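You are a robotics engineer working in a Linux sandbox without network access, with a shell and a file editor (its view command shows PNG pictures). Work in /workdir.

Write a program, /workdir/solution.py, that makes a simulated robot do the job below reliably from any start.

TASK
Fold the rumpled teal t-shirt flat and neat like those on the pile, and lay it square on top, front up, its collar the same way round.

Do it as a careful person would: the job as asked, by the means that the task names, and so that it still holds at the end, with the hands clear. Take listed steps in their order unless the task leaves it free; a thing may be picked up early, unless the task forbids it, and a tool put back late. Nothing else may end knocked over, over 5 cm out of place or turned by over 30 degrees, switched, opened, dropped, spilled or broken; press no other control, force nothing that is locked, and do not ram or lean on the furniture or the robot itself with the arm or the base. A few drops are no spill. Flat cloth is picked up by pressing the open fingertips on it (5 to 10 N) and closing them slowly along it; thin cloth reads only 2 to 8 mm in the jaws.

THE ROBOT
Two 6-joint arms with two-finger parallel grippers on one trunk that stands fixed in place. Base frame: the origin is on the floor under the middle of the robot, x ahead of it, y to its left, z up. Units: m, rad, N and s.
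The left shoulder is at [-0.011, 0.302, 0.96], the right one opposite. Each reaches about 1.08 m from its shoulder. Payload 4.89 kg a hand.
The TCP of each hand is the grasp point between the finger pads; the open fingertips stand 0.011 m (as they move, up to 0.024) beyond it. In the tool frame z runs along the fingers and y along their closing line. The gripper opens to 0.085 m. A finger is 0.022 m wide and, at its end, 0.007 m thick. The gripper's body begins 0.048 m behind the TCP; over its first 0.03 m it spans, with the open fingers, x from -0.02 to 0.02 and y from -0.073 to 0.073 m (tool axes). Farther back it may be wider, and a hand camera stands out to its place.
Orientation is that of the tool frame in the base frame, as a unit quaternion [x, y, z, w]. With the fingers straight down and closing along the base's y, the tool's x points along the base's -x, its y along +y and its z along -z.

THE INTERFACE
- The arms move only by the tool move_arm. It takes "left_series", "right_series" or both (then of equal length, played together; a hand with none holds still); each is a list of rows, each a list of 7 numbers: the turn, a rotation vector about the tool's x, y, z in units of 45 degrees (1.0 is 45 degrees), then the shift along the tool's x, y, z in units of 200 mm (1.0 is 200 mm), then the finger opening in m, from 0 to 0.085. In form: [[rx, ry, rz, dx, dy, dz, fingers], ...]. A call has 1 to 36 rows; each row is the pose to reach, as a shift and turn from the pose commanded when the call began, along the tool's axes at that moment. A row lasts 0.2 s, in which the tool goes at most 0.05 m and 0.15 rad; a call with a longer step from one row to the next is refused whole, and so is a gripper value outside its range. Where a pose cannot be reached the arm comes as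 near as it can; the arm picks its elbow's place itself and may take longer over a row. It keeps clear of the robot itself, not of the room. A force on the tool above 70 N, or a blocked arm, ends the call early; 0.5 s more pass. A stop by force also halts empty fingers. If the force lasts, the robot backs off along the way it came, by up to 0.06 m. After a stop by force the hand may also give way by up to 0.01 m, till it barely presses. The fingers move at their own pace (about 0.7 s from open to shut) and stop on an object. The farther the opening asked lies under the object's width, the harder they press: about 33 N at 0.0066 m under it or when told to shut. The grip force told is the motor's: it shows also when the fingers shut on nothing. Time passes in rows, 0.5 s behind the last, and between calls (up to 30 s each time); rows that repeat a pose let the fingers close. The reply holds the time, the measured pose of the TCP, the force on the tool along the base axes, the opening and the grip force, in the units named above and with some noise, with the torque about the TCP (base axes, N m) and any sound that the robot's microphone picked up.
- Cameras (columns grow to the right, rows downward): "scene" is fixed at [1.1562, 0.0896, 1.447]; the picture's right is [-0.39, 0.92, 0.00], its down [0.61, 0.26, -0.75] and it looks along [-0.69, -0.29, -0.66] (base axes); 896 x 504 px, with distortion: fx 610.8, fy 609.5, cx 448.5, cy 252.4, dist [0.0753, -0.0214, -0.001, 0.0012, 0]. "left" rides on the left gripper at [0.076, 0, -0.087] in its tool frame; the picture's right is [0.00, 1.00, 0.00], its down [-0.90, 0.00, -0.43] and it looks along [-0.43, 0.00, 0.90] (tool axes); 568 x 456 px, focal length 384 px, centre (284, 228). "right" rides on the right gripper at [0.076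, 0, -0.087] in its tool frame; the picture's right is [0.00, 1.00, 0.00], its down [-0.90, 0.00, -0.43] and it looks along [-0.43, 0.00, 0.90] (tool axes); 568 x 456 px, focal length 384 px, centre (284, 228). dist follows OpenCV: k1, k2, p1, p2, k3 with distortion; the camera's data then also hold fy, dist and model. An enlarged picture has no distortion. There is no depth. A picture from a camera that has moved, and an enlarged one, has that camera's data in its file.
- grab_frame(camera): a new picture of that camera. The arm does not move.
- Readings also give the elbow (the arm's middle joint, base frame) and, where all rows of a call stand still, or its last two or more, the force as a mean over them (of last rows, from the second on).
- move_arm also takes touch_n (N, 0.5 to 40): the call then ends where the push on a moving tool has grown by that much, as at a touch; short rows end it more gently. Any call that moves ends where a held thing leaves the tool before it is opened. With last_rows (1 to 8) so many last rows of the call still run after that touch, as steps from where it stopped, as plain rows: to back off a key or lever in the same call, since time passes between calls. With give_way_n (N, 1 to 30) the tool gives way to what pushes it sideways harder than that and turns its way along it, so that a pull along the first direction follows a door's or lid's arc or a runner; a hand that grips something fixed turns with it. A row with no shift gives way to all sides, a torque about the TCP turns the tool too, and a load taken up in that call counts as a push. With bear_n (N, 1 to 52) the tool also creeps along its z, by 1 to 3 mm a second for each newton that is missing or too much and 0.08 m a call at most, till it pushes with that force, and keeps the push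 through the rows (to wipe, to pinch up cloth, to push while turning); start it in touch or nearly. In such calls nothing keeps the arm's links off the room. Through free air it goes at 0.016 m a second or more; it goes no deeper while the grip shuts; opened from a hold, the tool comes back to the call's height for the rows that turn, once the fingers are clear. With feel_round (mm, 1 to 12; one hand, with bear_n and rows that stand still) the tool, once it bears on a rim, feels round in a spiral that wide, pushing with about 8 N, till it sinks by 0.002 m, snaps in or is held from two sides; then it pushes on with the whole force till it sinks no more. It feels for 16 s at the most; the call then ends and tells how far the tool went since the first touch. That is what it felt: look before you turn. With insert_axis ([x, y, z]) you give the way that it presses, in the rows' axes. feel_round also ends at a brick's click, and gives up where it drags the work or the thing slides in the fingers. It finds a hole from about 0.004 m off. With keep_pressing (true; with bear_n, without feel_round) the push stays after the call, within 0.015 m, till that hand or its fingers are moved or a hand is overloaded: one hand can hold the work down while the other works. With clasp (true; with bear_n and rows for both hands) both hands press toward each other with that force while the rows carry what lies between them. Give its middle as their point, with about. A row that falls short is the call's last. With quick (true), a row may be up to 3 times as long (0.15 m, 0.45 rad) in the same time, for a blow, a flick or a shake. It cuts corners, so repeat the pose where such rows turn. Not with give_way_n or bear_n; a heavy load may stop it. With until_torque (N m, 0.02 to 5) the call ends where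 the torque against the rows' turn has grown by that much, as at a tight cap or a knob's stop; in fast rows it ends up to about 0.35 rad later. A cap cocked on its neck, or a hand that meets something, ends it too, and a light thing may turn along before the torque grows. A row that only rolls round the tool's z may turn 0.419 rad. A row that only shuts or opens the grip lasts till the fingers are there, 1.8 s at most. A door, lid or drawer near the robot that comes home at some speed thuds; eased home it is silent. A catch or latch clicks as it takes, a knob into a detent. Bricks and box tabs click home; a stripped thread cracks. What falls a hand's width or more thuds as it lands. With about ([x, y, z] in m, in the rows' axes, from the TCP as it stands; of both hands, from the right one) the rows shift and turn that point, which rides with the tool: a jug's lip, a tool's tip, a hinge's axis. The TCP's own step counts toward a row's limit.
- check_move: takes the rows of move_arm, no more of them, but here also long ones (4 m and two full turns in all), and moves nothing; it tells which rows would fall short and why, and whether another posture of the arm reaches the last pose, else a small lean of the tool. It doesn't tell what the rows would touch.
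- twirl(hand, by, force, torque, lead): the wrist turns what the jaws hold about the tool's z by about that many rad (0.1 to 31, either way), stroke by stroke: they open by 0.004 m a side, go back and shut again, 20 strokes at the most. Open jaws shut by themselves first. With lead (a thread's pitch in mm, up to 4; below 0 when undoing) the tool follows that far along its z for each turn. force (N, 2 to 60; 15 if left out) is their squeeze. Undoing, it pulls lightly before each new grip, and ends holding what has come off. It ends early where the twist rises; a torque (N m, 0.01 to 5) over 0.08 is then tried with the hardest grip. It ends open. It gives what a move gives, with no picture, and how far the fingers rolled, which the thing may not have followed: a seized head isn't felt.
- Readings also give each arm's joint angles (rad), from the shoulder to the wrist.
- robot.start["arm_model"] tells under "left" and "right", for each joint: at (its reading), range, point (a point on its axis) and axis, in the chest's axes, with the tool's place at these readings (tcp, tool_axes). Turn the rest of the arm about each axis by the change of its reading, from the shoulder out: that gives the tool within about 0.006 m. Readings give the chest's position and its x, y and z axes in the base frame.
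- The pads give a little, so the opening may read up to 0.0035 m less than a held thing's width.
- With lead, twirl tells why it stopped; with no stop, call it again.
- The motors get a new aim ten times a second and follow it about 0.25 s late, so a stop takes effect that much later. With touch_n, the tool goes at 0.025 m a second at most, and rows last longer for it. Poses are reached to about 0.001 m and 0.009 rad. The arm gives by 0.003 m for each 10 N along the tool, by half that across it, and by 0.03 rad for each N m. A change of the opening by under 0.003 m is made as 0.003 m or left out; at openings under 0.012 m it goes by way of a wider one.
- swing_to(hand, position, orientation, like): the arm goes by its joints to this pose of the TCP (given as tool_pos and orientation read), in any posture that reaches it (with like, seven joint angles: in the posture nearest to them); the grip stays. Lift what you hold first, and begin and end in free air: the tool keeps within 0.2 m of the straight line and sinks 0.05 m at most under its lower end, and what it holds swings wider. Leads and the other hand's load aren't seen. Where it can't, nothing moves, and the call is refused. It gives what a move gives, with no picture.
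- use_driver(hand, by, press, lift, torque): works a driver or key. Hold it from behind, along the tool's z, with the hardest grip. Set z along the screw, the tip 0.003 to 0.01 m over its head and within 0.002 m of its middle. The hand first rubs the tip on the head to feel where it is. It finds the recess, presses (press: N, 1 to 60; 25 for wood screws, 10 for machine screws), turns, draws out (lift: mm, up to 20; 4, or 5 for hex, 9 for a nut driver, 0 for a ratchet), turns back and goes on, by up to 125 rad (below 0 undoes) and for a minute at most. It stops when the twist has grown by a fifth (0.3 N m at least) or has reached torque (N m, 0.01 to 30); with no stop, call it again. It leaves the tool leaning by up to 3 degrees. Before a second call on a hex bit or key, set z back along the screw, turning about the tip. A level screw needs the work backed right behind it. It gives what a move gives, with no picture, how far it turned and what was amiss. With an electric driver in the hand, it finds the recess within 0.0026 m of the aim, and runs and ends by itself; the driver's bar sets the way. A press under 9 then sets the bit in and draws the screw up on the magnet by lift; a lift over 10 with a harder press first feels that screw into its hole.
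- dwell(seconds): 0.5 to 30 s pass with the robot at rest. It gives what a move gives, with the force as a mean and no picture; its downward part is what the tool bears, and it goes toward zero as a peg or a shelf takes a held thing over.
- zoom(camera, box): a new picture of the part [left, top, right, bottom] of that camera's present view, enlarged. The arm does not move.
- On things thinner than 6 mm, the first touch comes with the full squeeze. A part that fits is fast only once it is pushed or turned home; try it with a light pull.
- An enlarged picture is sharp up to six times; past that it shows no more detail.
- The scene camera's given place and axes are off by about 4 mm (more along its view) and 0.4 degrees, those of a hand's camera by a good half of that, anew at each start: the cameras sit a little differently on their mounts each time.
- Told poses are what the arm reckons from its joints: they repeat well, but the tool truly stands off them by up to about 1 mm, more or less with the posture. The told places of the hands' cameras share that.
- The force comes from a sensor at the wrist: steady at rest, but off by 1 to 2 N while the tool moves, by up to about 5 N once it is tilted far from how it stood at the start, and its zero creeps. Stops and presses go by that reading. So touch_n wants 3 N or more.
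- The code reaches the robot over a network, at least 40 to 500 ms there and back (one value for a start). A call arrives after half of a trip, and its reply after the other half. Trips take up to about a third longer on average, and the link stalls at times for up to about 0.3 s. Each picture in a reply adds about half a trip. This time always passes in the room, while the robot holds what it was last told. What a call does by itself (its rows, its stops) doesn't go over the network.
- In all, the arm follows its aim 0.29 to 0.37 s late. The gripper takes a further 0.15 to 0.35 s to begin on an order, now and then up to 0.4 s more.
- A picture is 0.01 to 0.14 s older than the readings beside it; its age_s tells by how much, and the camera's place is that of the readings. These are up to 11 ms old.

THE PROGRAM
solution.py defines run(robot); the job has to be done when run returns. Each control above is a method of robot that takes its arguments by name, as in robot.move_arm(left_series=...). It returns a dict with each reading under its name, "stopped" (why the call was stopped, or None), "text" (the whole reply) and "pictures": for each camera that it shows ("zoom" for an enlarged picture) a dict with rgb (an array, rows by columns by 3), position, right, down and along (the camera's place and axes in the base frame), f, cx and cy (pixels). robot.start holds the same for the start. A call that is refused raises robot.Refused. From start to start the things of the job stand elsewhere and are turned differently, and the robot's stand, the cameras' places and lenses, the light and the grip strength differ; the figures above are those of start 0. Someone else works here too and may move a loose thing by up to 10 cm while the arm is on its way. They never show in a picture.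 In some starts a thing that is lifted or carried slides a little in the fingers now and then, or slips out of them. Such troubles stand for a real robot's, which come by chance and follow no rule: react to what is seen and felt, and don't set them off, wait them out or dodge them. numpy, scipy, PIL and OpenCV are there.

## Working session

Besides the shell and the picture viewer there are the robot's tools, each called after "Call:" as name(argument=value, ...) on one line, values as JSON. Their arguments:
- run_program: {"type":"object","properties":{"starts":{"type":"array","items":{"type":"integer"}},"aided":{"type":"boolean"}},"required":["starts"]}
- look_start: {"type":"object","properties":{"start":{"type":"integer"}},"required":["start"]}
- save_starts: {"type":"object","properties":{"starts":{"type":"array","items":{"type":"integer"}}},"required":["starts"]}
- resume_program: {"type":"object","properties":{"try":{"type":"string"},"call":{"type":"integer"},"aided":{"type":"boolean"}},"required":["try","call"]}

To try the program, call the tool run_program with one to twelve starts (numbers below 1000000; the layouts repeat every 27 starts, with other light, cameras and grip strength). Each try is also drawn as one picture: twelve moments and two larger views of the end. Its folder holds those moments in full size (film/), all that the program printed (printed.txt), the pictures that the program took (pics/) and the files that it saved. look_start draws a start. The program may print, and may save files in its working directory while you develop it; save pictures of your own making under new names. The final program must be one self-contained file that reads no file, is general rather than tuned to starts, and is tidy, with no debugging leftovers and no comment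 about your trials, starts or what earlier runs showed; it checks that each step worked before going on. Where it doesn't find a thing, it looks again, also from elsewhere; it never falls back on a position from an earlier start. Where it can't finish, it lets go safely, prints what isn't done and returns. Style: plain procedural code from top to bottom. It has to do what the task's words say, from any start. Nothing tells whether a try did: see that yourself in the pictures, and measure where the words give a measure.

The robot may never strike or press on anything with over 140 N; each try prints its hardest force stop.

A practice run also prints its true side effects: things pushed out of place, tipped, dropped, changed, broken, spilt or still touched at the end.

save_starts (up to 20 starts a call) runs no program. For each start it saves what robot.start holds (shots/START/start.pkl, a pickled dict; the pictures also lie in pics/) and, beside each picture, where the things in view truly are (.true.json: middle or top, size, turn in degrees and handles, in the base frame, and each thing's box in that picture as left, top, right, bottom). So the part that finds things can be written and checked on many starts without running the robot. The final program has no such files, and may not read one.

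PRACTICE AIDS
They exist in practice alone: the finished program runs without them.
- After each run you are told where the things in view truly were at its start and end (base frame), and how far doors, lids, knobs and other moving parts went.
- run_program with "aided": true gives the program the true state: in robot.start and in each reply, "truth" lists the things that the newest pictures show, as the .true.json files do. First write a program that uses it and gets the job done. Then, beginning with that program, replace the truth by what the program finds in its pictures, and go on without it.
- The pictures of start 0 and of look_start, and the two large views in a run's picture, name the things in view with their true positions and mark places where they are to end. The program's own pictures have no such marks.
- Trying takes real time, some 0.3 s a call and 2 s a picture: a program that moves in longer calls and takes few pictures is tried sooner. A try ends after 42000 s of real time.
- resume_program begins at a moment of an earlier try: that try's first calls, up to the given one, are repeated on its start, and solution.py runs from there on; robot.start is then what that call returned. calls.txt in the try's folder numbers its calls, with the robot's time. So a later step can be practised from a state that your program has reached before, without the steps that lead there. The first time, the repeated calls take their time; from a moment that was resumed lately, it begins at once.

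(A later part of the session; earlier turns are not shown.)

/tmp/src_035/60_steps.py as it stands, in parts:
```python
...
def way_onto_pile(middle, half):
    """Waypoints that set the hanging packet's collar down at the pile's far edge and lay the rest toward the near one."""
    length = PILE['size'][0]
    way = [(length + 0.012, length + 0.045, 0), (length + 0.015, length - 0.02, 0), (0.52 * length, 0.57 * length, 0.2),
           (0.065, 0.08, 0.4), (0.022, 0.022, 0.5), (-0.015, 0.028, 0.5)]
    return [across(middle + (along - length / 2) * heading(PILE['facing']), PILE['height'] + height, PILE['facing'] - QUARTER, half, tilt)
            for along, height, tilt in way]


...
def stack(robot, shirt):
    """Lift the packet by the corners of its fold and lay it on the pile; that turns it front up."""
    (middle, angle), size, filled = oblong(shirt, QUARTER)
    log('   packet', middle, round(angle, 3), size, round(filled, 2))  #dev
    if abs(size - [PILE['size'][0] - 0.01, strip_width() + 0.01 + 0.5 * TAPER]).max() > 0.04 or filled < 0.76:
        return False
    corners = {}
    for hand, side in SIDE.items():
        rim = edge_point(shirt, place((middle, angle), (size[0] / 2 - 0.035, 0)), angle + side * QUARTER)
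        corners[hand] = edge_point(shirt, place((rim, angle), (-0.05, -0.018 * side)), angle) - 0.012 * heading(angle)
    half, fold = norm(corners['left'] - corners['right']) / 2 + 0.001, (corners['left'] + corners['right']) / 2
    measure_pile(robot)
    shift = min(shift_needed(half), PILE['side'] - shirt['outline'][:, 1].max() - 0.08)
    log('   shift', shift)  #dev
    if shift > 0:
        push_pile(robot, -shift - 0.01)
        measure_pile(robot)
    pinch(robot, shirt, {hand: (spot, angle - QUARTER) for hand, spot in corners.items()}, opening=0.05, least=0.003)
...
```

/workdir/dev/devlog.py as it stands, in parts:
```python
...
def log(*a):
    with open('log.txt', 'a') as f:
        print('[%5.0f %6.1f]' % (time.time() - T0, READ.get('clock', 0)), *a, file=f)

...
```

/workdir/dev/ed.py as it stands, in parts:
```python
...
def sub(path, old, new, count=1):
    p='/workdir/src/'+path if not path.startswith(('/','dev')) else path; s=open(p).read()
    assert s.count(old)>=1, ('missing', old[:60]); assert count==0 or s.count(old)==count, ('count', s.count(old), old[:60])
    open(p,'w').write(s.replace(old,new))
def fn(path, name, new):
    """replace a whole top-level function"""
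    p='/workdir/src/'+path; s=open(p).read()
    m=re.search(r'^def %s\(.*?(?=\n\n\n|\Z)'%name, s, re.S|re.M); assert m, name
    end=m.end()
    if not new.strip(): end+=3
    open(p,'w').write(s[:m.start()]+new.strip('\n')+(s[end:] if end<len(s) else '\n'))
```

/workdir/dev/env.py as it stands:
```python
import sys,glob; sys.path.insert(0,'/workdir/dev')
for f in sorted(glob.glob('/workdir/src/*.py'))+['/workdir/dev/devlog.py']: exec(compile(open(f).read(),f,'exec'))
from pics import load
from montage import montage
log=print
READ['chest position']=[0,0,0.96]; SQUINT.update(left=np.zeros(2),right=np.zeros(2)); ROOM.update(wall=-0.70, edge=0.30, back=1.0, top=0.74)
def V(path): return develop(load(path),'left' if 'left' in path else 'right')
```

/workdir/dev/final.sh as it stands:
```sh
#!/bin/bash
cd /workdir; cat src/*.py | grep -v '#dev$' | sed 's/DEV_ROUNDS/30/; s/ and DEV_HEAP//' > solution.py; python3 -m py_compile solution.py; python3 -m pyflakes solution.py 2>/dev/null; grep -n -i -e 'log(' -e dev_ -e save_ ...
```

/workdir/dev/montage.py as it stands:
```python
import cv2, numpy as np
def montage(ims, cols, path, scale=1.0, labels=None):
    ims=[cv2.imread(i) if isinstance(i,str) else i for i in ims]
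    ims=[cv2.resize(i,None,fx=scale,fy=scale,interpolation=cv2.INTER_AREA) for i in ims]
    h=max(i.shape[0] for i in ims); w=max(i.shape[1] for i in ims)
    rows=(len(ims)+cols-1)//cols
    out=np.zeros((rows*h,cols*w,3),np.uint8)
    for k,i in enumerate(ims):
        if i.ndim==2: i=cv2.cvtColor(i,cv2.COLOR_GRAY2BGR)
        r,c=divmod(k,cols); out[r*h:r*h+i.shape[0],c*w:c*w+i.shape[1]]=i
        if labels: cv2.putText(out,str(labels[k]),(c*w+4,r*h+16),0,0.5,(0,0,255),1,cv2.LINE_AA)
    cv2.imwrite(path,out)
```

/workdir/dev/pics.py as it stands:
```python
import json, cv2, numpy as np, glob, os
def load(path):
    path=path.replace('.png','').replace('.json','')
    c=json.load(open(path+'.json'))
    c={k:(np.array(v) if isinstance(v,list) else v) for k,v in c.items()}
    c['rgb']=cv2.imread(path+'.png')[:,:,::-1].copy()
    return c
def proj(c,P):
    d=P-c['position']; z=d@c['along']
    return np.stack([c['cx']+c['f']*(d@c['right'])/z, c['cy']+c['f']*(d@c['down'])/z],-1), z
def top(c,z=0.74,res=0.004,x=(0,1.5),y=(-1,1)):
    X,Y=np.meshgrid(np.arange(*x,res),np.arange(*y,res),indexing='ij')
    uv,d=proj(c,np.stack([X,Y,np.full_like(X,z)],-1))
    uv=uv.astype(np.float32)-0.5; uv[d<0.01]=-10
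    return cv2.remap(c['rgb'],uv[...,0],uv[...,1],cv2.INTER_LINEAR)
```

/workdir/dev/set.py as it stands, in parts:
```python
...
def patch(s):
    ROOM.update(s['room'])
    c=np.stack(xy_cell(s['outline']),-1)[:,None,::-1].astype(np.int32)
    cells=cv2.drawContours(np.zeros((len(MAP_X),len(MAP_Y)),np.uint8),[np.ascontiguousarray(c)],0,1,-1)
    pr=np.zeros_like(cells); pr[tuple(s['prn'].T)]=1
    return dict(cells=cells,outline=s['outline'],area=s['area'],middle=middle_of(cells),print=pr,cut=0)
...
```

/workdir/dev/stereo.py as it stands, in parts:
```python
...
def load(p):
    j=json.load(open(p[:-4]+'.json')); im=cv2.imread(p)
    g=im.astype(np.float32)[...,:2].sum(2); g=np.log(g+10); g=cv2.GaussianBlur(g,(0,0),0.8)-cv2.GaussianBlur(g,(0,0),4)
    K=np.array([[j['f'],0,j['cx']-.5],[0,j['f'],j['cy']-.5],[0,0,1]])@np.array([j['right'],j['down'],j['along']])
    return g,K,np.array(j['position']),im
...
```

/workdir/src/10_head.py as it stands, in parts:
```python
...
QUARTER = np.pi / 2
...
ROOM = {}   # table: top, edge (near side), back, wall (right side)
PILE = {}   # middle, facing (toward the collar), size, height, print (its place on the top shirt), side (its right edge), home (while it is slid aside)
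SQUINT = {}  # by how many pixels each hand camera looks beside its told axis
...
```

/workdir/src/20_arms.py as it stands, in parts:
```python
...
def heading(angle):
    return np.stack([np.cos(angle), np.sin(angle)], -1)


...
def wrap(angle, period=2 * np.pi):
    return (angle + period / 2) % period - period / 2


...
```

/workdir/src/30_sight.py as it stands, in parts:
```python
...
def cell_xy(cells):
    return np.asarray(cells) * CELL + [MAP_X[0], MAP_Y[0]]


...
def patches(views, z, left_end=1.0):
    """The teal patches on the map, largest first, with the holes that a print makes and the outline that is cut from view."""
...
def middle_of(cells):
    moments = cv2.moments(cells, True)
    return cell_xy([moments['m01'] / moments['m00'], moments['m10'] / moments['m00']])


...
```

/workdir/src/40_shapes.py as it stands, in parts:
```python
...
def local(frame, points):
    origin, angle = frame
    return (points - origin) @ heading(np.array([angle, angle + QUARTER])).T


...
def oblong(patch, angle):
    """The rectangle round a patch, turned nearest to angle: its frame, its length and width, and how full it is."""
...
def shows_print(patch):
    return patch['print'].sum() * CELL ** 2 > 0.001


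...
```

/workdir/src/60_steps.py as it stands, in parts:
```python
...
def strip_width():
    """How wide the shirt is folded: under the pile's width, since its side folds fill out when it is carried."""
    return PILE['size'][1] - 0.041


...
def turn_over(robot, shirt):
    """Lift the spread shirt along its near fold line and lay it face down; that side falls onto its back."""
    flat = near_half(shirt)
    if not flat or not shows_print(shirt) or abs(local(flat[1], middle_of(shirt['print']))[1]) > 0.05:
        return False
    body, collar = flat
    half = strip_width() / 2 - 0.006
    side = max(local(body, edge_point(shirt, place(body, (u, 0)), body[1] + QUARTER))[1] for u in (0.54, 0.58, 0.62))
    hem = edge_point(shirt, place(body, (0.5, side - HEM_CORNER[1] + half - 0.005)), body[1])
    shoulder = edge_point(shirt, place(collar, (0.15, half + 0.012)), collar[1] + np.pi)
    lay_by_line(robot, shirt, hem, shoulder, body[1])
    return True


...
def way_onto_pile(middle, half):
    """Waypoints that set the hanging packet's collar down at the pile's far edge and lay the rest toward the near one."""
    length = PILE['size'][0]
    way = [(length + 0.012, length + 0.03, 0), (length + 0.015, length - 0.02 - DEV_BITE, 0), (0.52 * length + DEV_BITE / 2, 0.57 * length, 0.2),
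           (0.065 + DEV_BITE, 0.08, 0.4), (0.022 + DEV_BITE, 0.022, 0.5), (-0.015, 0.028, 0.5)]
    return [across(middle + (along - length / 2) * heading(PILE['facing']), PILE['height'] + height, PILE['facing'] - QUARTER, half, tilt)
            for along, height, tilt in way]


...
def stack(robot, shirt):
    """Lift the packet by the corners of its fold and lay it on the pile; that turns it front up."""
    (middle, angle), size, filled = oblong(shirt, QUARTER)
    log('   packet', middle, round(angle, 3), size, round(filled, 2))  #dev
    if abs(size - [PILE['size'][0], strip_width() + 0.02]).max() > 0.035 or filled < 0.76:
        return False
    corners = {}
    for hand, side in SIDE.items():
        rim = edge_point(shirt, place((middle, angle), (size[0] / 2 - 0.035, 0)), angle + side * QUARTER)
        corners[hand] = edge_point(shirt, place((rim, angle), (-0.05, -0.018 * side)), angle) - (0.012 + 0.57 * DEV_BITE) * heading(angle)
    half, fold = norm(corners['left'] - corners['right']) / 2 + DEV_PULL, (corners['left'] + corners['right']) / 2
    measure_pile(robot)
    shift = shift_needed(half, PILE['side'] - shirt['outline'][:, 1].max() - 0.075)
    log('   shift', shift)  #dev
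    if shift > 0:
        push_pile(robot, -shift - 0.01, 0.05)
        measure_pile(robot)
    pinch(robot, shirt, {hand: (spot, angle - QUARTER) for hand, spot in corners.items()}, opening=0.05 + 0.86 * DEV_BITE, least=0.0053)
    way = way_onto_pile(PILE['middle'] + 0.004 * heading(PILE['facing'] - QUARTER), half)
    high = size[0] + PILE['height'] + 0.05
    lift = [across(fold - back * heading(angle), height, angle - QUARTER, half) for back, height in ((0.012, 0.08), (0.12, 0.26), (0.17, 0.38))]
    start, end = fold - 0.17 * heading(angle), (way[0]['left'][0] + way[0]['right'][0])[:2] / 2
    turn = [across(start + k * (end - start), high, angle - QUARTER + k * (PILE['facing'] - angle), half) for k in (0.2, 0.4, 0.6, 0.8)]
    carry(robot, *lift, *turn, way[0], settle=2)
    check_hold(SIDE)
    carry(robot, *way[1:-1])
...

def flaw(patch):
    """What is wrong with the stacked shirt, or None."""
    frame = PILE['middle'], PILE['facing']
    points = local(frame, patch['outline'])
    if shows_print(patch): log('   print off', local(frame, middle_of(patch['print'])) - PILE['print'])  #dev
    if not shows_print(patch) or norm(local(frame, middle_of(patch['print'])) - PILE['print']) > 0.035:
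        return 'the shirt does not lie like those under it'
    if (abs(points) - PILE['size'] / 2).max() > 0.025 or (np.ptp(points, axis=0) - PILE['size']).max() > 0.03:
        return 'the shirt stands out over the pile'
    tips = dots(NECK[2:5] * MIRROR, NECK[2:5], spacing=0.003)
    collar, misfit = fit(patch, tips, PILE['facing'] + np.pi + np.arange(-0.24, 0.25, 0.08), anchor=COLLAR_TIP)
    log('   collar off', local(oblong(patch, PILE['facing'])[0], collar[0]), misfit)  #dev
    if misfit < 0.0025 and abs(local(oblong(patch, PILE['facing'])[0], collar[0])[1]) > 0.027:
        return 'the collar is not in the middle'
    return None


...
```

```bash
cd /workdir && ls -t /tmp/*.py dev/*.py | head -20; for f in $(ls -t /tmp/*.py | head -4); do echo "== $f"; head -50 $f; done
```

```text
dev/fin.py
/tmp/var.py
dev/devlog.py
/tmp/exp.py
dev/sides.py
dev/cmp.py
/tmp/base2.py
/tmp/base.py
dev/tops.py
dev/neck.py
dev/centre.py
dev/stereo.py
/tmp/t.py
/tmp/e.py
dev/fb.py
dev/set.py
dev/mkset.py
dev/looks.py
dev/tails.py
/tmp/20_multi.py
== /tmp/var.py
DEV_ROUNDS = 8
def take_off(robot): raise DevStop()
def dev_setup(k): globals().update(DEV_BITE=(0.014, 0.007)[k % 2], DEV_PULL=0.005)
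_flaw, _square_up = flaw, square_up
def square_up(robot):
    patch = _square_up(robot)
    if PILE['middle'][1] < 0.3: dev_left(robot)
    return patch
== /tmp/exp.py
def peek(robot):
    log_truth(robot.grab_frame(camera='scene'), 'scene') 

def dev_final(robot):
    m = PILE['middle']
    glance(robot, {'left': (above([max(m[0] - 0.03, 0.42), m[1] + 0.4], 0.14), -QUARTER, (0, -0.75))}); shoot(robot, 'right')

def way_onto_pile(middle, half):
    length = PILE['size'][0]
    way = [(length + 0.012, length + 0.035, 0), (length + 0.015, length - 0.02, 0), (0.82 * length, 0.85 * length, 0.1), (0.52 * length, 0.59 * length, 0.2),
           (0.065, 0.08, 0.4), (0.022, 0.022, 0.5), (-0.015, 0.028, 0.5)]
    return [across(middle + (along - length / 2) * heading(PILE['facing']), PILE['height'] + height, PILE['facing'] - QUARTER, half, tilt)
            for along, height, tilt in way]

def run(robot):
    half, fold, angle, size = begin(robot)
    GRIP.update(dict.fromkeys(SIDE, WIDE))
    half -= INB
    fold = fold - DEEP * heading(angle)
    pinch(robot, {'middle': fold - [0, 0.17]}, {hand: (fold - [side * (half - 0.001), 0], angle - QUARTER) for hand, side in SIDE.items()}, opening=OPEN, least=0.0047)
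    way = way_onto_pile(PILE['middle'] + 0.004 * heading(PILE['facing'] - QUARTER), half)
    high = size[0] + PILE['height'] + 0.035
    lift = [across(fold - back * heading(angle), height, angle - QUARTER, half) for back, height in ((0.012, 0.08), (0.12, 0.26), (0.17, 0.38))]
    start, end = fold - 0.17 * heading(angle), (way[0]['left'][0] + way[0]['right'][0])[:2] / 2
    turn = [across(start + k * (end - start), high, angle - QUARTER + k * (PILE['facing'] - angle), half) for k in (0.2, 0.4, 0.6, 0.8)]
    carry(robot, *lift); peek(robot)
    carry(robot, *turn, way[0], settle=2); peek(robot)
    carry(robot, *way[1:-1])
    finish(robot, way)
== /tmp/base2.py
def begin(robot):
    READ.update(robot.start)
    AIMED.update({hand: pose(hand) for hand in SIDE})
    dev_resume(robot, 0, 0)
    GRIP.update(dict.fromkeys(SIDE, 0.0))
    PILE.update(middle=np.array([0.812, 0.137]), facing=0.008, side=0.0)
    corners = {'left': np.array([0.655, -0.126]), 'right': np.array([0.854, -0.126])}
    half, fold = norm(corners['left'] - corners['right']) / 2 + 0.001, (corners['left'] + corners['right']) / 2
    return half, fold, QUARTER + 0.009, np.array([0.342, 0.242])

def finish(robot, way):
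    set_fingers(robot, SIDE, 0.035)
    upright = {hand: norm(lean - way[-1][hand][2]) for hand, (_, _, lean) in stance().items()}
    carry(robot, *[{hand: (tip + 0.022 * upright[hand] * UP, yaw, lean) for hand, (tip, yaw, lean) in aims.items()} for aims in way[-2:]])
    carry(robot, raise_hands(SIDE, 0.16), {'left': (above(fingertip('left'), 0.3), 0), 'right': (above([0.5, -0.2], 0.35), 0)}, pace=FAST)
    patch = look_at_pile(robot, PILE['height'] + 0.01)
    log('stacked', *oblong(patch, PILE['facing'])[1:], profile(patch))
    dev_final(robot)

def peek(robot):
    log_truth(robot.grab_frame(camera='scene'), 'scene') 
    shoot(robot, 'right')
== /tmp/base.py
def begin(robot):
    READ.update(robot.start)
    AIMED.update({hand: pose(hand) for hand in SIDE})
    dev_resume(robot, 0, 0)
    AIMED.update({h: (AIMED[h][0] - d, AIMED[h][1]) for h, d in (('left', np.array([0.001, -0.001, 0.007])), ('right', np.array([0.0, 0.001, 0.0055])))})
    GRIP.update(dict.fromkeys(SIDE, 0.0))
    PILE.update(middle=np.array([0.812, 0.137]), facing=0.008, side=0.0)
    corners = {'left': np.array([0.655, -0.126]), 'right': np.array([0.854, -0.126])}
    half, fold = norm(corners['left'] - corners['right']) / 2 + 0.001, (corners['left'] + corners['right']) / 2
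    return half, fold, QUARTER + 0.009, np.array([0.342, 0.242])

def finish(robot, way):
    set_fingers(robot, SIDE, 0.035)
    upright = {hand: norm(lean - way[-1][hand][2]) for hand, (_, _, lean) in stance().items()}
    carry(robot, *[{hand: (tip + 0.022 * upright[hand] * UP, yaw, lean) for hand, (tip, yaw, lean) in aims.items()} for aims in way[-2:]])
    carry(robot, raise_hands(SIDE, 0.16), {'left': (above(fingertip('left'), 0.3), 0), 'right': (above([0.5, -0.2], 0.35), 0)}, pace=FAST)
    patch = look_at_pile(robot, PILE['height'] + 0.01)
    log('stacked', *oblong(patch, PILE['facing'])[1:], profile(patch))
    dev_final(robot)

def peek(robot):
    log_truth(robot.grab_frame(camera='scene'), 'scene') 
    shoot(robot, 'right')
```

```bash
cd /workdir && cat dev/neck.py; cat dev/fin.py; cat dev/ed.py
```

```text
exec(open('/workdir/dev/env.py').read())
import re
num=lambda s:[float(x) for x in re.findall(r'-?\d+\.?\d*(?:e-?\d+)?',s)]
def cases(pats):
  for pat in pats:
    for d in sorted(glob.glob(f'runs/{pat}_start*')):
        L=[l.split(']',1)[1].strip() for l in open(d+'/log.txt')]
        idx=[k for k,l in enumerate(L) if l.startswith('stacked')]
        if not idx: continue
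        files=sorted(glob.glob(d+'/pics/*.png'))
        sides=[k for k,f in enumerate(files) if 'right' in f and load(f)['along'][1]>0.6]
        truths=[num(l) for l in L[idx[0]:] if l.startswith('truth')]
        for k,t in (sides[0],truths[0]),(sides[-1],truths[-1]):
            f=[f for f in files[:k] if 'left' in f][-1]
            sq=num([l for l in L if l.startswith('squint')][-1]); SQUINT['left']=np.array(sq[:2])
            yield d,f,t
if __name__=='__main__':
    ims=[];E=[]
    for d,f,t in cases(sys.argv[1:]):
        v=V(f); p=min([p for p in patches([v],0.789) if p['area']>0.04],key=lambda p:norm(p['middle']-t[12:14]))
        if not shows_print(p) or norm(p['middle']-t[12:14])>0.2: continue
        (m,a),size,_=oblong(p,0)
        cells=cell_xy(np.argwhere(p['print'])); c=middle_of(p['print'])
        ang=wrap(np.radians(cv2.minAreaRect(cells.astype(np.float32))[2]),QUARTER)
        col,mis=fit(p,dots(NECK[2:5]*MIRROR,NECK[2:5],spacing=0.003),np.pi+np.arange(-0.24,0.25,0.08),anchor=COLLAR_TIP)
        fr=(m,a); ny=local(fr,np.array(t[12:14]))[1]
        print(d[5:].ljust(14),'neck %.3f | print %.3f ang %.3f | collar %.3f ang %.2f mis %.4f'%(ny,local(fr,c)[1],ang-a,local(fr,col[0])[1],col[1]-np.pi-a,mis))
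        E.append([ny,local(fr,c)[1],ang-a,local(fr,place(col,NECK[0]))[1]])
        ims.append(cv2.imread(f)[120:380,134:434])
    E=np.array(E); print(np.std(E[:,0]-E[:,1]),np.std(E[:,0]-E[:,1]-0.11*E[:,2]),np.std(E[:,0]-E[:,3]),np.mean(E[:,0]-E[:,3]))
import sys,glob; sys.path.insert(0,'/workdir/dev')
from montage import *
from pics import load
ims=[];lab=[]
for d in sorted(glob.glob(f'/workdir/runs/{sys.argv[1]}_*')):
    L=sorted(glob.glob(d+'/pics/*left.png')); R=sorted(glob.glob(d+'/pics/*right.png'))
    ls=[f for f in L[-3:] if load(f)['along'][1]<-0.55]; rs=[f for f in R[-2:] if load(f)['along'][1]>0.55]; t=[f for f in L if f not in ls][-1]
    side=lambda fs,a: cv2.resize(cv2.imread(fs[-1])[a:a+170,100:460][::-1,::-1],(300,141)) if fs else np.zeros((141,300,3),np.uint8)
    ims.append(np.vstack([cv2.imread(t)[50:360,134:434],side(rs,185),side(ls,150)])); lab.append(d.split('/')[-1])
montage(ims,6,'/workdir/view/b.png',1,lab)
import re
def sub(path, old, new, count=1):
    p='/workdir/src/'+path if not path.startswith(('/','dev')) else path; s=open(p).read()
    assert s.count(old)>=1, ('missing', old[:60]); assert count==0 or s.count(old)==count, ('count', s.count(old), old[:60])
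    open(p,'w').write(s.replace(old,new))
def fn(path, name, new):
    """replace a whole top-level function"""
    p='/workdir/src/'+path; s=open(p).read()
    m=re.search(r'^def %s\(.*?(?=\n\n\n|\Z)'%name, s, re.S|re.M); assert m, name
    end=m.end()
    if not new.strip(): end+=3
    open(p,'w').write(s[:m.start()]+new.strip('\n')+(s[end:] if end<len(s) else '\n'))
```

```bash
cd /workdir && python3 dev/neck.py 042 045 052 2>&1 | tail -80
```

```text
042_start135   neck -0.005 | print -0.016 ang 0.000 | collar -0.003 ang 0.01 mis 0.0015
042_start135   neck -0.003 | print -0.013 ang -0.017 | collar -0.001 ang 0.00 mis 0.0013
042_start136   neck -0.008 | print -0.005 ang 0.036 | collar -0.006 ang 0.00 mis 0.0025
042_start136   neck -0.004 | print 0.001 ang 0.001 | collar -0.006 ang -0.01 mis 0.0026
042_start137   neck -0.020 | print -0.019 ang -0.038 | collar -0.018 ang -0.02 mis 0.0015
042_start137   neck -0.024 | print -0.022 ang -0.041 | collar -0.025 ang -0.06 mis 0.0016
042_start138   neck 0.005 | print -0.002 ang 0.009 | collar 0.006 ang 0.00 mis 0.0015
042_start138   neck 0.009 | print 0.004 ang 0.017 | collar 0.011 ang 0.01 mis 0.0012
042_start139   neck -0.017 | print -0.020 ang 0.000 | collar -0.019 ang -0.06 mis 0.0026
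042_start139   neck -0.022 | print -0.021 ang -0.025 | collar -0.025 ang -0.09 mis 0.0019
042_start140   neck -0.006 | print -0.012 ang -0.026 | collar -0.006 ang 0.00 mis 0.0013
042_start140   neck -0.006 | print -0.012 ang 0.000 | collar -0.007 ang -0.01 mis 0.0016
042_start141   neck -0.011 | print -0.020 ang 0.000 | collar -0.010 ang -0.02 mis 0.0013
042_start141   neck -0.011 | print -0.014 ang 0.000 | collar -0.011 ang -0.04 mis 0.0009
042_start142   neck 0.027 | print -0.004 ang 0.003 | collar 0.004 ang -0.05 mis 0.0035
042_start142   neck 0.018 | print 0.003 ang 0.091 | collar 0.017 ang 0.07 mis 0.0017
042_start143   neck -0.012 | print -0.012 ang -0.058 | collar -0.007 ang 0.01 mis 0.0021
042_start143   neck -0.009 | print -0.012 ang -0.015 | collar -0.006 ang 0.02 mis 0.0021
042_start144   neck -0.009 | print -0.013 ang -0.014 | collar -0.010 ang -0.04 mis 0.0014
042_start144   neck -0.009 | print -0.015 ang 0.000 | collar -0.010 ang -0.04 mis 0.0011
042_start145   neck -0.001 | print -0.010 ang 0.000 | collar -0.002 ang 0.00 mis 0.0014
042_start145   neck -0.005 | print -0.009 ang 0.000 | collar -0.006 ang -0.03 mis 0.0012
042_start146   neck 0.007 | print -0.003 ang 0.043 | collar -0.006 ang -0.04 mis 0.0028
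042_start146   neck 0.012 | print 0.001 ang 0.059 | collar 0.005 ang -0.02 mis 0.0027
045_start147   neck -0.007 | print -0.003 ang 0.205 | collar -0.009 ang -0.04 mis 0.0028
045_start147   neck -0.005 | print -0.010 ang -0.034 | collar -0.004 ang 0.02 mis 0.0013
045_start148   neck 0.012 | print -0.001 ang -0.009 | collar 0.007 ang 0.05 mis 0.0031
045_start148   neck 0.003 | print -0.009 ang 0.062 | collar -0.000 ang 0.01 mis 0.0016
045_start149   neck 0.001 | print -0.001 ang -0.008 | collar -0.006 ang -0.03 mis 0.0027
045_start149   neck -0.005 | print -0.007 ang 0.009 | collar -0.005 ang -0.01 mis 0.0012
045_start150   neck 0.009 | print -0.004 ang 0.110 | collar -0.005 ang -0.01 mis 0.0027
045_start150   neck -0.000 | print -0.014 ang 0.042 | collar -0.011 ang -0.02 mis 0.0029
045_start151   neck -0.027 | print -0.003 ang 0.187 | collar -0.004 ang -0.00 mis 0.0028
045_start151   neck -0.020 | print -0.021 ang 0.000 | collar -0.024 ang -0.08 mis 0.0020
045_start152   neck -0.021 | print -0.002 ang 0.013 | collar -0.008 ang -0.03 mis 0.0028
045_start152   neck -0.019 | print -0.025 ang -0.027 | collar -0.018 ang 0.00 mis 0.0018
045_start153   neck -0.020 | print -0.001 ang -0.036 | collar -0.005 ang -0.01 mis 0.0028
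045_start153   neck -0.019 | print -0.016 ang -0.042 | collar -0.018 ang -0.03 mis 0.0027
045_start154   neck -0.003 | print -0.003 ang 0.101 | collar -0.008 ang -0.03 mis 0.0028
045_start154   neck -0.001 | print -0.011 ang 0.028 | collar -0.001 ang -0.00 mis 0.0013
045_start155   neck -0.029 | print -0.001 ang -0.003 | collar -0.006 ang -0.03 mis 0.0030
045_start155   neck -0.020 | print -0.022 ang -0.033 | collar 0.010 ang -0.01 mis 0.0030
045_start156   neck -0.006 | print -0.006 ang -0.093 | collar -0.000 ang 0.01 mis 0.0018
045_start156   neck -0.005 | print -0.005 ang 0.024 | collar -0.004 ang -0.01 mis 0.0011
045_start157   neck 0.006 | print -0.001 ang -0.040 | collar -0.005 ang -0.00 mis 0.0027
045_start157   neck 0.002 | print -0.004 ang -0.043 | collar -0.007 ang -0.01 mis 0.0023
045_start159   neck 0.010 | print -0.001 ang 0.006 | collar -0.005 ang -0.03 mis 0.0031
045_start159   neck 0.008 | print -0.003 ang 0.064 | collar 0.010 ang 0.01 mis 0.0018
052_start158   neck -0.024 | print -0.015 ang -0.075 | collar 0.019 ang 0.05 mis 0.0026
052_start158   neck -0.028 | print -0.010 ang -0.124 | collar -0.035 ang -0.08 mis 0.0029
052_start160   neck -0.002 | print -0.008 ang -0.012 | collar -0.001 ang 0.00 mis 0.0015
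052_start160   neck -0.000 | print -0.011 ang -0.006 | collar -0.003 ang 0.02 mis 0.0013
052_start161   neck -0.014 | print -0.009 ang -0.049 | collar -0.012 ang -0.04 mis 0.0023
052_start161   neck -0.011 | print -0.006 ang -0.049 | collar -0.005 ang -0.02 mis 0.0027
052_start162   neck -0.026 | print -0.026 ang -0.044 | collar -0.029 ang -0.10 mis 0.0015
052_start162   neck -0.026 | print -0.026 ang -0.044 | collar -0.029 ang -0.10 mis 0.0015
052_start163   neck -0.013 | print -0.021 ang 0.026 | collar -0.013 ang -0.02 mis 0.0021
052_start163   neck -0.013 | print -0.021 ang 0.026 | collar -0.013 ang -0.02 mis 0.0021
052_start164   neck -0.013 | print -0.011 ang -0.038 | collar -0.007 ang -0.01 mis 0.0025
052_start164   neck -0.014 | print -0.011 ang -0.017 | collar -0.004 ang 0.02 mis 0.0026
052_start167   neck -0.016 | print -0.013 ang -0.064 | collar -0.016 ang -0.03 mis 0.0027
052_start167   neck -0.014 | print -0.007 ang -0.106 | collar -0.007 ang -0.03 mis 0.0027
052_start168   neck -0.008 | print -0.017 ang -0.000 | collar -0.009 ang -0.01 mis 0.0028
052_start168   neck -0.004 | print -0.014 ang 0.024 | collar -0.002 ang 0.01 mis 0.0029
052_start169   neck 0.002 | print -0.009 ang 0.024 | collar -0.000 ang -0.02 mis 0.0009
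052_start169   neck 0.001 | print -0.008 ang 0.023 | collar -0.001 ang -0.02 mis 0.0008
052_start170   neck -0.028 | print -0.018 ang -0.079 | collar -0.033 ang -0.03 mis 0.0026
052_start170   neck -0.031 | print -0.020 ang -0.100 | collar 0.007 ang -0.04 mis 0.0027
052_start172   neck 0.019 | print 0.013 ang -0.025 | collar 0.018 ang -0.00 mis 0.0013
052_start172   neck 0.019 | print 0.009 ang 0.039 | collar 0.018 ang 0.03 mis 0.0011
052_start183   neck 0.002 | print -0.007 ang 0.042 | collar 0.003 ang 0.02 mis 0.0012
052_start183   neck -0.005 | print -0.013 ang 0.036 | collar -0.002 ang 0.01 mis 0.0012
0.009548585381490724 0.010065440102263902 0.010185837403266002 -0.0015111943542443504
```

```bash
cd /workdir && python3 dev/centre.py 036 037 038 039 040 041 052
```

```text
036_start13    edge 0.34 half 0.130 width 0.255 taper -0.040 | packet neck-mid -0.005 ang -0.009 W 0.273 | grips [0.0056, 0.004] | neck y -0.002  edges -150 165  neck-edge centre -0.009
036_start21    edge 0.59 half 0.122 width 0.252 taper -0.031 | packet neck-mid -0.004 ang -0.031 W 0.267 | grips [0.0077, 0.0073] | neck y -0.008  edges -151 148  neck-edge centre -0.007
036_start3     edge 0.30 half 0.127 width 0.252 taper -0.023 | packet neck-mid -0.016 ang -0.090 W 0.267 | grips [0.008, 0.006] | neck y 0.006  edges -149 152  neck-edge centre 0.005
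036_start6     edge 0.55 half 0.131 width 0.261 taper -0.027 | packet neck-mid 0.000 ang 0.000 W 0.278 | grips [0.0064, 0.0051] | neck y -0.007  edges -166 155  neck-edge centre -0.001
036_start7     edge 0.20 half 0.120 width 0.245 taper -0.033 | packet neck-mid -0.007 ang -0.022 W 0.267 | grips [0.0056, 0.0048] | neck y 0.041  edges -146 177  neck-edge centre 0.025
037_start1     edge 0.60 half 0.116 width 0.234 taper -0.028 | packet neck-mid -0.008 ang -0.059 W 0.249 | grips [0.0075, 0.0068] | neck y 0.004  edges -147 153  neck-edge centre 0.001
037_start12    edge 0.20 half 0.113 width 0.235 taper -0.049 | packet neck-mid -0.006 ang -0.028 W 0.256 | grips [0.0071, 0.0037] | neck y 0.024  edges -144 150  neck-edge centre 0.021
037_start14    edge 0.39 half 0.116 width 0.237 taper -0.014 | packet neck-mid -0.010 ang -0.027 W 0.249 | grips [0.0068, 0.0044] | neck y 0.011  edges -138 161  neck-edge centre -0.001
037_start19    edge 0.25 half 0.121 width 0.242 taper -0.023 | packet neck-mid -0.009 ang -0.024 W 0.259 | grips [0.008, 0.0048] | neck y -0.005  edges -151 152  neck-edge centre -0.006
037_start24    edge 0.20 half 0.119 width 0.238 taper -0.028 | packet neck-mid -0.016 ang 0.000 W 0.268 | grips [0.0067, 0.0035] | neck y -0.000  edges -167 140  neck-edge centre 0.013
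037_start7     edge 0.19 half 0.116 width 0.231 taper -0.039 | packet neck-mid -0.013 ang 0.000 W 0.254 | grips [0.0076, 0.0036] | neck y 0.020  edges -151 141  neck-edge centre 0.025
038_start11    edge 0.40 half 0.119 width 0.236 taper -0.042 | packet neck-mid -0.006 ang -0.032 W 0.251 | grips [0.0073, 0.0059] | neck y 0.008  edges -144 157  neck-edge centre 0.002
038_start12    edge 0.20 half 0.116 width 0.235 taper -0.022 | packet neck-mid -0.011 ang 0.000 W 0.258 | grips [0.0076, 0.0055] | neck y 0.003  edges -155 139  neck-edge centre 0.011
038_start15    edge 0.29 half 0.120 width 0.242 taper -0.044 | packet neck-mid -0.010 ang -0.019 W 0.261 | grips [0.0043, 0.0062] | neck y -0.023  edges -155 159  neck-edge centre -0.025
038_start16    edge 0.34 half 0.123 width 0.241 taper -0.033 | packet neck-mid -0.010 ang -0.015 W 0.258 | grips [0.0067, 0.0055] | neck y -0.004  edges -148 159  neck-edge centre -0.009
038_start17    edge 0.39 half 0.126 width 0.242 taper -0.052 | packet neck-mid -0.005 ang -0.016 W 0.258 | grips [0.0075, 0.0044] | neck y 0.017  edges -142 165  neck-edge centre 0.005
038_start19    edge 0.25 half 0.118 width 0.236 taper -0.018 | packet neck-mid -0.007 ang -0.023 W 0.248 | grips [0.0069, 0.0053] | neck y 0.007  edges -144 146  neck-edge centre 0.006
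038_start20    edge 0.35 half 0.119 width 0.240 taper -0.030 | packet neck-mid 0.001 ang -0.022 W 0.260 | grips [0.0077, 0.0068] | neck y -0.000  edges -145 164  neck-edge centre -0.010
038_start24    edge 0.20 half 0.116 width 0.234 taper -0.035 | packet neck-mid -0.011 ang 0.000 W 0.260 | grips [0.0065, 0.0065] | neck y -0.004  edges -149 151  neck-edge centre -0.005
038_start25    edge 0.29 half 0.124 width 0.246 taper -0.036 | packet neck-mid -0.009 ang -0.023 W 0.263 | grips [0.0045, 0.0053] | neck y -0.020  edges -152 168  neck-edge centre -0.028
038_start26    edge 0.30 half 0.118 width 0.233 taper -0.041 | packet neck-mid -0.009 ang -0.016 W 0.253 | grips [0.0064, 0.0067] | neck y 0.010  edges -143 154  neck-edge centre 0.005
038_start5     edge 0.60 half 0.116 width 0.232 taper -0.046 | packet neck-mid -0.013 ang -0.061 W 0.250 | grips [0.0072, 0.0048] | neck y -0.005  edges -146 151  neck-edge centre -0.007
039_start31    edge 0.40 half 0.122 width 0.241 taper -0.070 | packet neck-mid 0.003 ang 0.016 W 0.263 | grips [0.0087, 0.0055] | neck y 0.009  edges -149 152  neck-edge centre 0.008
039_start34    edge 0.20 half 0.122 width 0.237 taper -0.047 | packet neck-mid -0.010 ang -0.021 W 0.259 | grips [0.0073, 0.0035] | neck y 0.027  edges -146 153  neck-edge centre 0.023
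039_start35    edge 0.59 half 0.127 width 0.233 taper -0.039 | packet neck-mid -0.008 ang 0.000 W 0.254 | grips [0.0078, 0.0078] | neck y -0.012  edges -149 148  neck-edge centre -0.012
039_start36    edge 0.29 half 0.121 width 0.244 taper -0.035 | packet neck-mid -0.003 ang 0.008 W 0.264 | grips [0.0076, 0.0056] | neck y 0.003  edges -143 154  neck-edge centre -0.002
039_start37    edge 0.50 half 0.119 width 0.236 taper -0.057 | packet neck-mid -0.009 ang -0.022 W 0.251 | grips [0.0067, 0.0056] | neck y 0.007  edges -156 156  neck-edge centre 0.007
039_start39    edge 0.19 half 0.122 width 0.252 taper -0.011 | packet neck-mid -0.009 ang 0.027 W 0.273 | grips [0.007, 0.0052] | neck y 0.041  edges -156 173  neck-edge centre 0.032
039_start45    edge 0.60 half 0.126 width 0.236 taper -0.042 | packet neck-mid -0.004 ang 0.000 W 0.252 | grips [0.0068, 0.0061] | neck y -0.013  edges -155 146  neck-edge centre -0.008
039_start49    edge 0.59 half 0.123 width 0.249 taper -0.011 | packet neck-mid -0.006 ang -0.022 W 0.261 | grips [0.0072, 0.0072] | neck y -0.006  edges -155 154  neck-edge centre -0.005
039_start50    edge 0.60 half 0.127 width 0.243 taper -0.024 | packet neck-mid -0.011 ang -0.037 W 0.261 | grips [0.0068, 0.0053] | neck y 0.005  edges -153 155  neck-edge centre 0.004
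039_start51    edge 0.20 half 0.118 width 0.233 taper -0.040 | packet neck-mid -0.008 ang -0.029 W 0.253 | grips [0.0067, 0.006] | neck y -0.015  edges -149 135  neck-edge centre -0.008
039_start56    edge 0.44 half 0.124 width 0.248 taper -0.026 | packet neck-mid -0.008 ang -0.022 W 0.262 | grips [0.0048, 0.0053] | neck y -0.023  edges -172 152  neck-edge centre -0.013
040_start105   edge 0.19 half 0.107 width 0.232 taper -0.031 | packet neck-mid 0.003 ang 0.000 W 0.250 | grips [0.0071, 0.006] | neck y -0.002  edges -153 138  neck-edge centre 0.006
040_start115   edge 0.20 half 0.108 width 0.236 taper -0.030 | packet neck-mid 0.003 ang -0.011 W 0.254 | grips [0.0072, 0.0065] | neck y 0.007  edges -140 143  neck-edge centre 0.005
040_start78    edge 0.19 half 0.110 width 0.232 taper -0.048 | packet neck-mid -0.001 ang 0.000 W 0.250 | grips [0.008, 0.0068] | neck y -0.012  edges -148 142  neck-edge centre -0.009
040_start81    edge 0.60 half 0.122 width 0.229 taper -0.042 | packet neck-mid -0.009 ang -0.015 W 0.248 | grips [0.0064, 0.0068] | neck y -0.031  edges -154 158  neck-edge centre -0.033
040_start85    edge 0.40 half 0.118 width 0.237 taper -0.044 | packet neck-mid -0.007 ang -0.007 W 0.254 | grips [0.0067, 0.0061] | neck y -0.015  edges -162 153  neck-edge centre -0.011
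040_start93    edge 0.19 half 0.115 width 0.230 taper -0.042 | packet neck-mid 0.004 ang 0.027 W 0.252 | grips [0.0067, 0.0065] | neck y -0.018  edges -149 142  neck-edge centre -0.015
052_start158   edge 0.59 half 0.117 width 0.230 taper -0.026 | packet neck-mid -0.009 ang -0.063 W 0.249 | grips [0.0072, 0.0079] | neck y -0.040  edges -161 142  neck-edge centre -0.031
052_start160   edge 0.30 half 0.121 width 0.243 taper -0.027 | packet neck-mid -0.004 ang 0.000 W 0.268 | grips [0.0072, 0.0064] | neck y -0.001  edges -162 155  neck-edge centre 0.003
052_start161   edge 0.29 half 0.120 width 0.245 taper -0.022 | packet neck-mid -0.005 ang -0.030 W 0.260 | grips [0.0084, 0.0076] | neck y -0.009  edges -144 150  neck-edge centre -0.012
052_start162   edge 0.59 half 0.112 width 0.231 taper -0.046 | packet neck-mid -0.002 ang -0.007 W 0.249 | grips [0.0064, 0.0081] | neck y -0.038  edges -159 145  neck-edge centre -0.031
052_start163   edge 0.59 half 0.111 width 0.231 taper -0.033 | packet neck-mid 0.003 ang -0.008 W 0.246 | grips [0.0068, 0.0064] | neck y 0.004  edges -142 172  neck-edge centre -0.011
052_start164   edge 0.45 half 0.126 width 0.238 taper -0.041 | packet neck-mid 0.003 ang 0.000 W 0.256 | grips [0.0089, 0.0072] | neck y -0.013  edges -156 150  neck-edge centre -0.010
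052_start167   edge 0.59 half 0.120 width 0.228 taper -0.050 | packet neck-mid -0.007 ang -0.035 W 0.253 | grips [0.0072, 0.0068] | neck y -0.007  edges -134 151  neck-edge centre -0.016
052_start168   edge 0.55 half 0.120 width 0.232 taper -0.021 | packet neck-mid -0.003 ang -0.008 W 0.249 | grips [0.0072, 0.0084] | neck y -0.002  edges -141 152  neck-edge centre -0.007
052_start169   edge 0.20 half 0.116 width 0.236 taper -0.039 | packet neck-mid -0.002 ang -0.018 W 0.261 | grips [0.0077, 0.0073] | neck y 0.005  edges -144 141  neck-edge centre 0.006
052_start170   edge 0.59 half 0.115 width 0.233 taper -0.046 | packet neck-mid -0.004 ang -0.008 W 0.255 | grips [0.0067, 0.0065] | neck y -0.034  edges -153 143  neck-edge centre -0.029
052_start172   edge 0.49 half 0.126 width 0.239 taper -0.025 | packet neck-mid -0.001 ang -0.008 W 0.255 | grips [0.0092, 0.0073] | neck y 0.029  edges -156 165  neck-edge centre 0.025
052_start183   edge 0.60 half 0.122 width 0.238 taper -0.038 | packet neck-mid 0.001 ang -0.008 W 0.251 | grips [0.0076, 0.0068] | neck y -0.001  edges -154 147  neck-edge centre 0.002
```

```bash
cd /workdir && python3 - <<'E'
exec(open('dev/ed.py').read())
S='60_steps.py'
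sub(S,"(length + 0.015, length - 0.02 - DEV_BITE, 0), (0.52 * length + DEV_BITE / 2, 0.57 * length, 0.2),","(length + 0.015, length - 0.02, 0), (0.52 * length, 0.57 * length, 0.2),")
sub(S,"(0.065 + DEV_BITE, 0.08, 0.4), (0.022 + DEV_BITE, 0.022, 0.5)","(0.065, 0.08, 0.4), (0.022, 0.022, 0.5)")
sub(S,"- (0.012 + 0.57 * DEV_BITE) * heading(angle)","- 0.012 * heading(angle)")
sub(S,"/ 2 + DEV_PULL,","/ 2 + 0.001,")
sub(S,"opening=0.05 + 0.86 * DEV_BITE, least=0.0053","opening=0.05, least=0.005")
sub(S,"half = strip_width() / 2 - 0.006","half = strip_width() / 2 - 0.003")
fn(S,'flaw','''
def flaw(patch):
    """What is wrong with the stacked shirt, or None."""
    frame = PILE['middle'], PILE['facing']
    points = local(frame, patch['outline'])
    if shows_print(patch): log('   print off', local(frame, middle_of(patch['print'])) - PILE['print'])  #dev
    if not shows_print(patch) or norm(local(frame, middle_of(patch['print'])) - PILE['print']) > 0.035:
        return 'the shirt does not lie like those under it'
    if (abs(points) - PILE['size'] / 2).max() > 0.02 or (np.ptp(points, axis=0) - PILE['size']).max() > 0.025:
        return 'the shirt stands out over the pile'
    log('   collar off', round(collar_offset(patch), 3))  #dev
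    if abs(collar_offset(patch)) > 0.025:
        return 'the collar is not in the middle'
    return None
''')
sub(S,'def flaw(patch):','''def collar_offset(patch):
    """How far to the left of the stack's middle the collar lies, going by the place and the turn of the print under it."""
    frame = oblong(patch, PILE['facing'])[0]
    turned = np.radians(cv2.minAreaRect(cell_xy(np.argwhere(patch['print'])).astype(np.float32))[2])
    return local(frame, middle_of(patch['print']))[1] - PILE['print'][1] + 0.15 * wrap(turned - frame[1], QUARTER)


def flaw(patch):''')
E
grep -n DEV_ src/*.py; grep -h 'top shirt\|print off' runs/045_start15*/log.txt | head -20; python3 - <<'E'
import pickle,glob
for d in sorted(glob.glob('/workdir/runs/04[25]_*')):
    f=sorted(glob.glob(d+'/ck_*.pkl'))[0]; p=pickle.load(open(f,'rb'))[3]; print(d[-12:],p['print'].round(4),p['size'].round(3),round(p['height'],4))
E
```

```text
src/60_steps.py:408:    for _ in range(DEV_ROUNDS):
src/60_steps.py:452:            fold_and_stack(robot, attempt == 0 and DEV_HEAP)
[   27   27.7]    top shirt [0. 0.]
[ 1844  140.3]    top shirt [0.    0.002]
[ 2649  207.3]    print off [-0.017 -0.008]
[   28   28.1]    top shirt [0. 0.]
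[ 1859  137.6]    top shirt [-0.001 -0.   ]
[ 2549  193.0]    print off [-0.004 -0.023]
[   29   29.6]    top shirt [0. 0.]
[ 2816  209.0]    top shirt [-0.001  0.   ]
[ 2825  218.0]    top shirt [-0.001  0.002]
[ 3286  278.8]    print off [ 0.003 -0.023]
[   27   25.9]    top shirt [0. 0.]
[ 2204  143.8]    top shirt [ 0. -0.]
[ 2212  153.2]    top shirt [0.001 0.   ]
[ 2996  239.4]    print off [-0.008 -0.015]
[   32   34.8]    top shirt [0. 0.]
[ 1666  149.9]    top shirt [-0.003  0.001]
[ 1677  160.5]    top shirt [0.001 0.002]
[ 2446  220.9]    print off [ 0.003 -0.009]
[   26   22.8]    top shirt [0. 0.]
[ 1690  125.4]    top shirt [-0.    -0.001]
042_start135 [-0.0181 -0.0018] [0.348 0.277] 0.0386
042_start136 [-0.016  -0.0021] [0.349 0.277] 0.0388
042_start137 [-0.0208 -0.0019] [0.352 0.276] 0.0386
042_start138 [-0.0214 -0.0018] [0.352 0.278] 0.0385
042_start139 [-0.0209 -0.0016] [0.351 0.278] 0.039
042_start140 [-0.0187 -0.0017] [0.35  0.276] 0.0384
042_start141 [-0.0177 -0.003 ] [0.356 0.281] 0.0385
042_start142 [-0.0218 -0.0024] [0.352 0.276] 0.0388
042_start143 [-0.0151 -0.003 ] [0.353 0.281] 0.0384
042_start144 [-0.0219 -0.0022] [0.352 0.277] 0.0382
042_start145 [-0.021  -0.0004] [0.349 0.276] 0.0384
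042_start146 [-0.0186 -0.0017] [0.356 0.28 ] 0.0386
045_start147 [-0.0199 -0.001 ] [0.354 0.278] 0.0387
045_start148 [-0.0205 -0.002 ] [0.352 0.276] 0.0387
045_start149 [-0.0205 -0.0019] [0.355 0.279] 0.0385
045_start150 [-0.0222 -0.0027] [0.352 0.278] 0.0385
045_start151 [-0.0203 -0.002 ] [0.355 0.279] 0.0388
045_start152 [-0.021  -0.0025] [0.35  0.276] 0.0384
045_start153 [-0.0204 -0.0015] [0.349 0.277] 0.0385
045_start154 [-0.0175 -0.0026] [0.355 0.28 ] 0.0375
045_start155 [-0.0205 -0.0009] [0.35  0.276] 0.0389
045_start156 [-0.0192 -0.0007] [0.349 0.276] 0.0384
045_start157 [-0.0183 -0.0015] [0.348 0.276] 0.0386
045_start159 [-0.0226 -0.0015] [0.356 0.278] 0.0383
```

```bash
cd /workdir && python3 dev/neck.py 042 045 052 2>&1 | awk 'NR%2==0 && /start/ {print $3,$6,$8}' > /tmp/n.txt; python3 -c "
import numpy as np
a=np.loadtxt('/tmp/n.txt'); A=np.c_[a[:,1:],np.ones(len(a))]; c=np.linalg.lstsq(A,a[:,0],rcond=None)[0]; print(c,np.std(A@c-a[:,0])); r=a[:,0]-a[:,1]-0.15*a[:,2]; print(r.mean(),r.std())"
```

```text
[0.88474544 0.1381724  0.00311623] 0.0037698238341467736
0.00443611111111111 0.0039796812252140224
```

```bash
cd /workdir && dev/final.sh && cat dev/fake.py | head -40
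```

```text
1176 solution.py
# dry run for crashes: a kinematic fake robot that replays the pictures of a run
import sys,glob,os,pickle,time; sys.path.insert(0,'/workdir/dev')
from pics import load
import numpy as np
from scipy.spatial.transform import Rotation as R
run_dir='/workdir/runs/'+sys.argv[1]
G={'__name__':'sol'}
exec(compile(open('/workdir/solution.py').read(),'solution.py','exec'),G)
os.makedirs('/tmp/fake',exist_ok=True); os.chdir('/tmp/fake'); [os.remove(f) for f in glob.glob('*')]
class Robot:
    class Refused(Exception): pass
    def __init__(s):
        s.start=pickle.load(open('/workdir/shots/3/start.pkl','rb')); s.r=dict(s.start); s.r['stopped']=None
        s.pics={h:sorted(glob.glob(f'{run_dir}/pics/*_{h}.png'))[1:] for h in ('left','right')}; s.touch=0; s.yaw={'left':0,'right':0}
    def move_arm(s,left_series=None,right_series=None,quick=False,touch_n=None,**k):
        s.r['stopped']=None
        for h,rows in (('left',left_series),('right',right_series)):
            if rows is None: continue
            assert 1<=len(rows)<=36
            p0=np.array(s.r[h+'_tool_pos']); A0=R.from_quat(s.r[h+'_orientation']); lp,lA=p0,A0
            for r in rows:
                p=p0+A0.apply(np.array(r[3:6])*0.2); A=A0*R.from_rotvec(np.array(r[:3])*np.pi/4)
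                m=3 if quick else 1
                if np.linalg.norm(p-lp)>0.05*m or (lA.inv()*A).magnitude()>0.15*m: raise s.Refused('long')
                s.yaw[h]+=(A*lA.inv()).as_rotvec()[2]; lp,lA=p,A
            if touch_n:
                s.touch+=1; p[2]=(0.779 if s.touch%2 else 0.74)+0.024; s.r['stopped']='touch'
            s.r[h+'_tool_pos']=p.tolist(); s.r[h+'_orientation']=A.as_quat().tolist(); s.r[h+'_gripper_width']=max(r[6],0.004)
            j=list(s.r[h+'_joint angles']); j[6]=j[0]+s.yaw[h]*(1 if h=='left' else -1); s.r[h+'_joint angles']=j
            n=len(rows)
        s.r['clock']+=0.2*n+0.8; s.r['text']=''
        return dict(s.r)
    def grab_frame(s,camera):
        P=s.pics[camera]; f=P.pop(0) if len(P)>1 else P[0]
        return {**s.r,'pictures':{camera:load(f)}}
t=time.time(); G['run'](Robot()); print('done',round(time.time()-t))
```

```bash
cd /workdir && python3 dev/fake.py 038_start19 | tail -3; python3 - <<'E'
exec(open('/workdir/dev/env.py').read())
import pickle
for d in ['runs/045_start156','runs/045_start152','runs/052_start170']:
    st,no,R_,P_,S_,G_=pickle.load(open(sorted(glob.glob(d+'/ck_*.pkl'))[-1],'rb')); ROOM.update(R_); PILE.update(P_); SQUINT.update(S_)
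    f=[f for f in sorted(glob.glob(d+'/pics/*left.png')) if load(f)['along'][1]>-0.5][-1]
    p=min([p for p in patches([V(f)],0.789) if p['area']>0.04],key=lambda p:norm(p['middle']-PILE['middle']))
    print(d,flaw(p),collar_offset(p))
E
```

```text
Folding it again: the shirt does not lie like those under it
Not done: the shirt is not folded on the pile: the shirt would not lie flat and folded.
done 14
   print off [ 0.013 -0.007]
   collar off -0.001
runs/045_start156 None -0.0011946642803466181
   print off [ 0.007 -0.02 ]
   collar off -0.026
runs/045_start152 the collar is not in the middle -0.026492326383173642
   print off [-0.003 -0.019]
   collar off -0.032
runs/052_start170 the collar is not in the middle -0.032323125672396556
```

```bash
cd /workdir && python3 - <<'E'
exec(open('dev/ed.py').read())
sub('60_steps.py',"abs(collar_offset(patch)) > 0.025","abs(collar_offset(patch)) > 0.028")
E
dev/final.sh; cp solution.py /workdir/dev/final_053.py
```

```text
1176 solution.py
```

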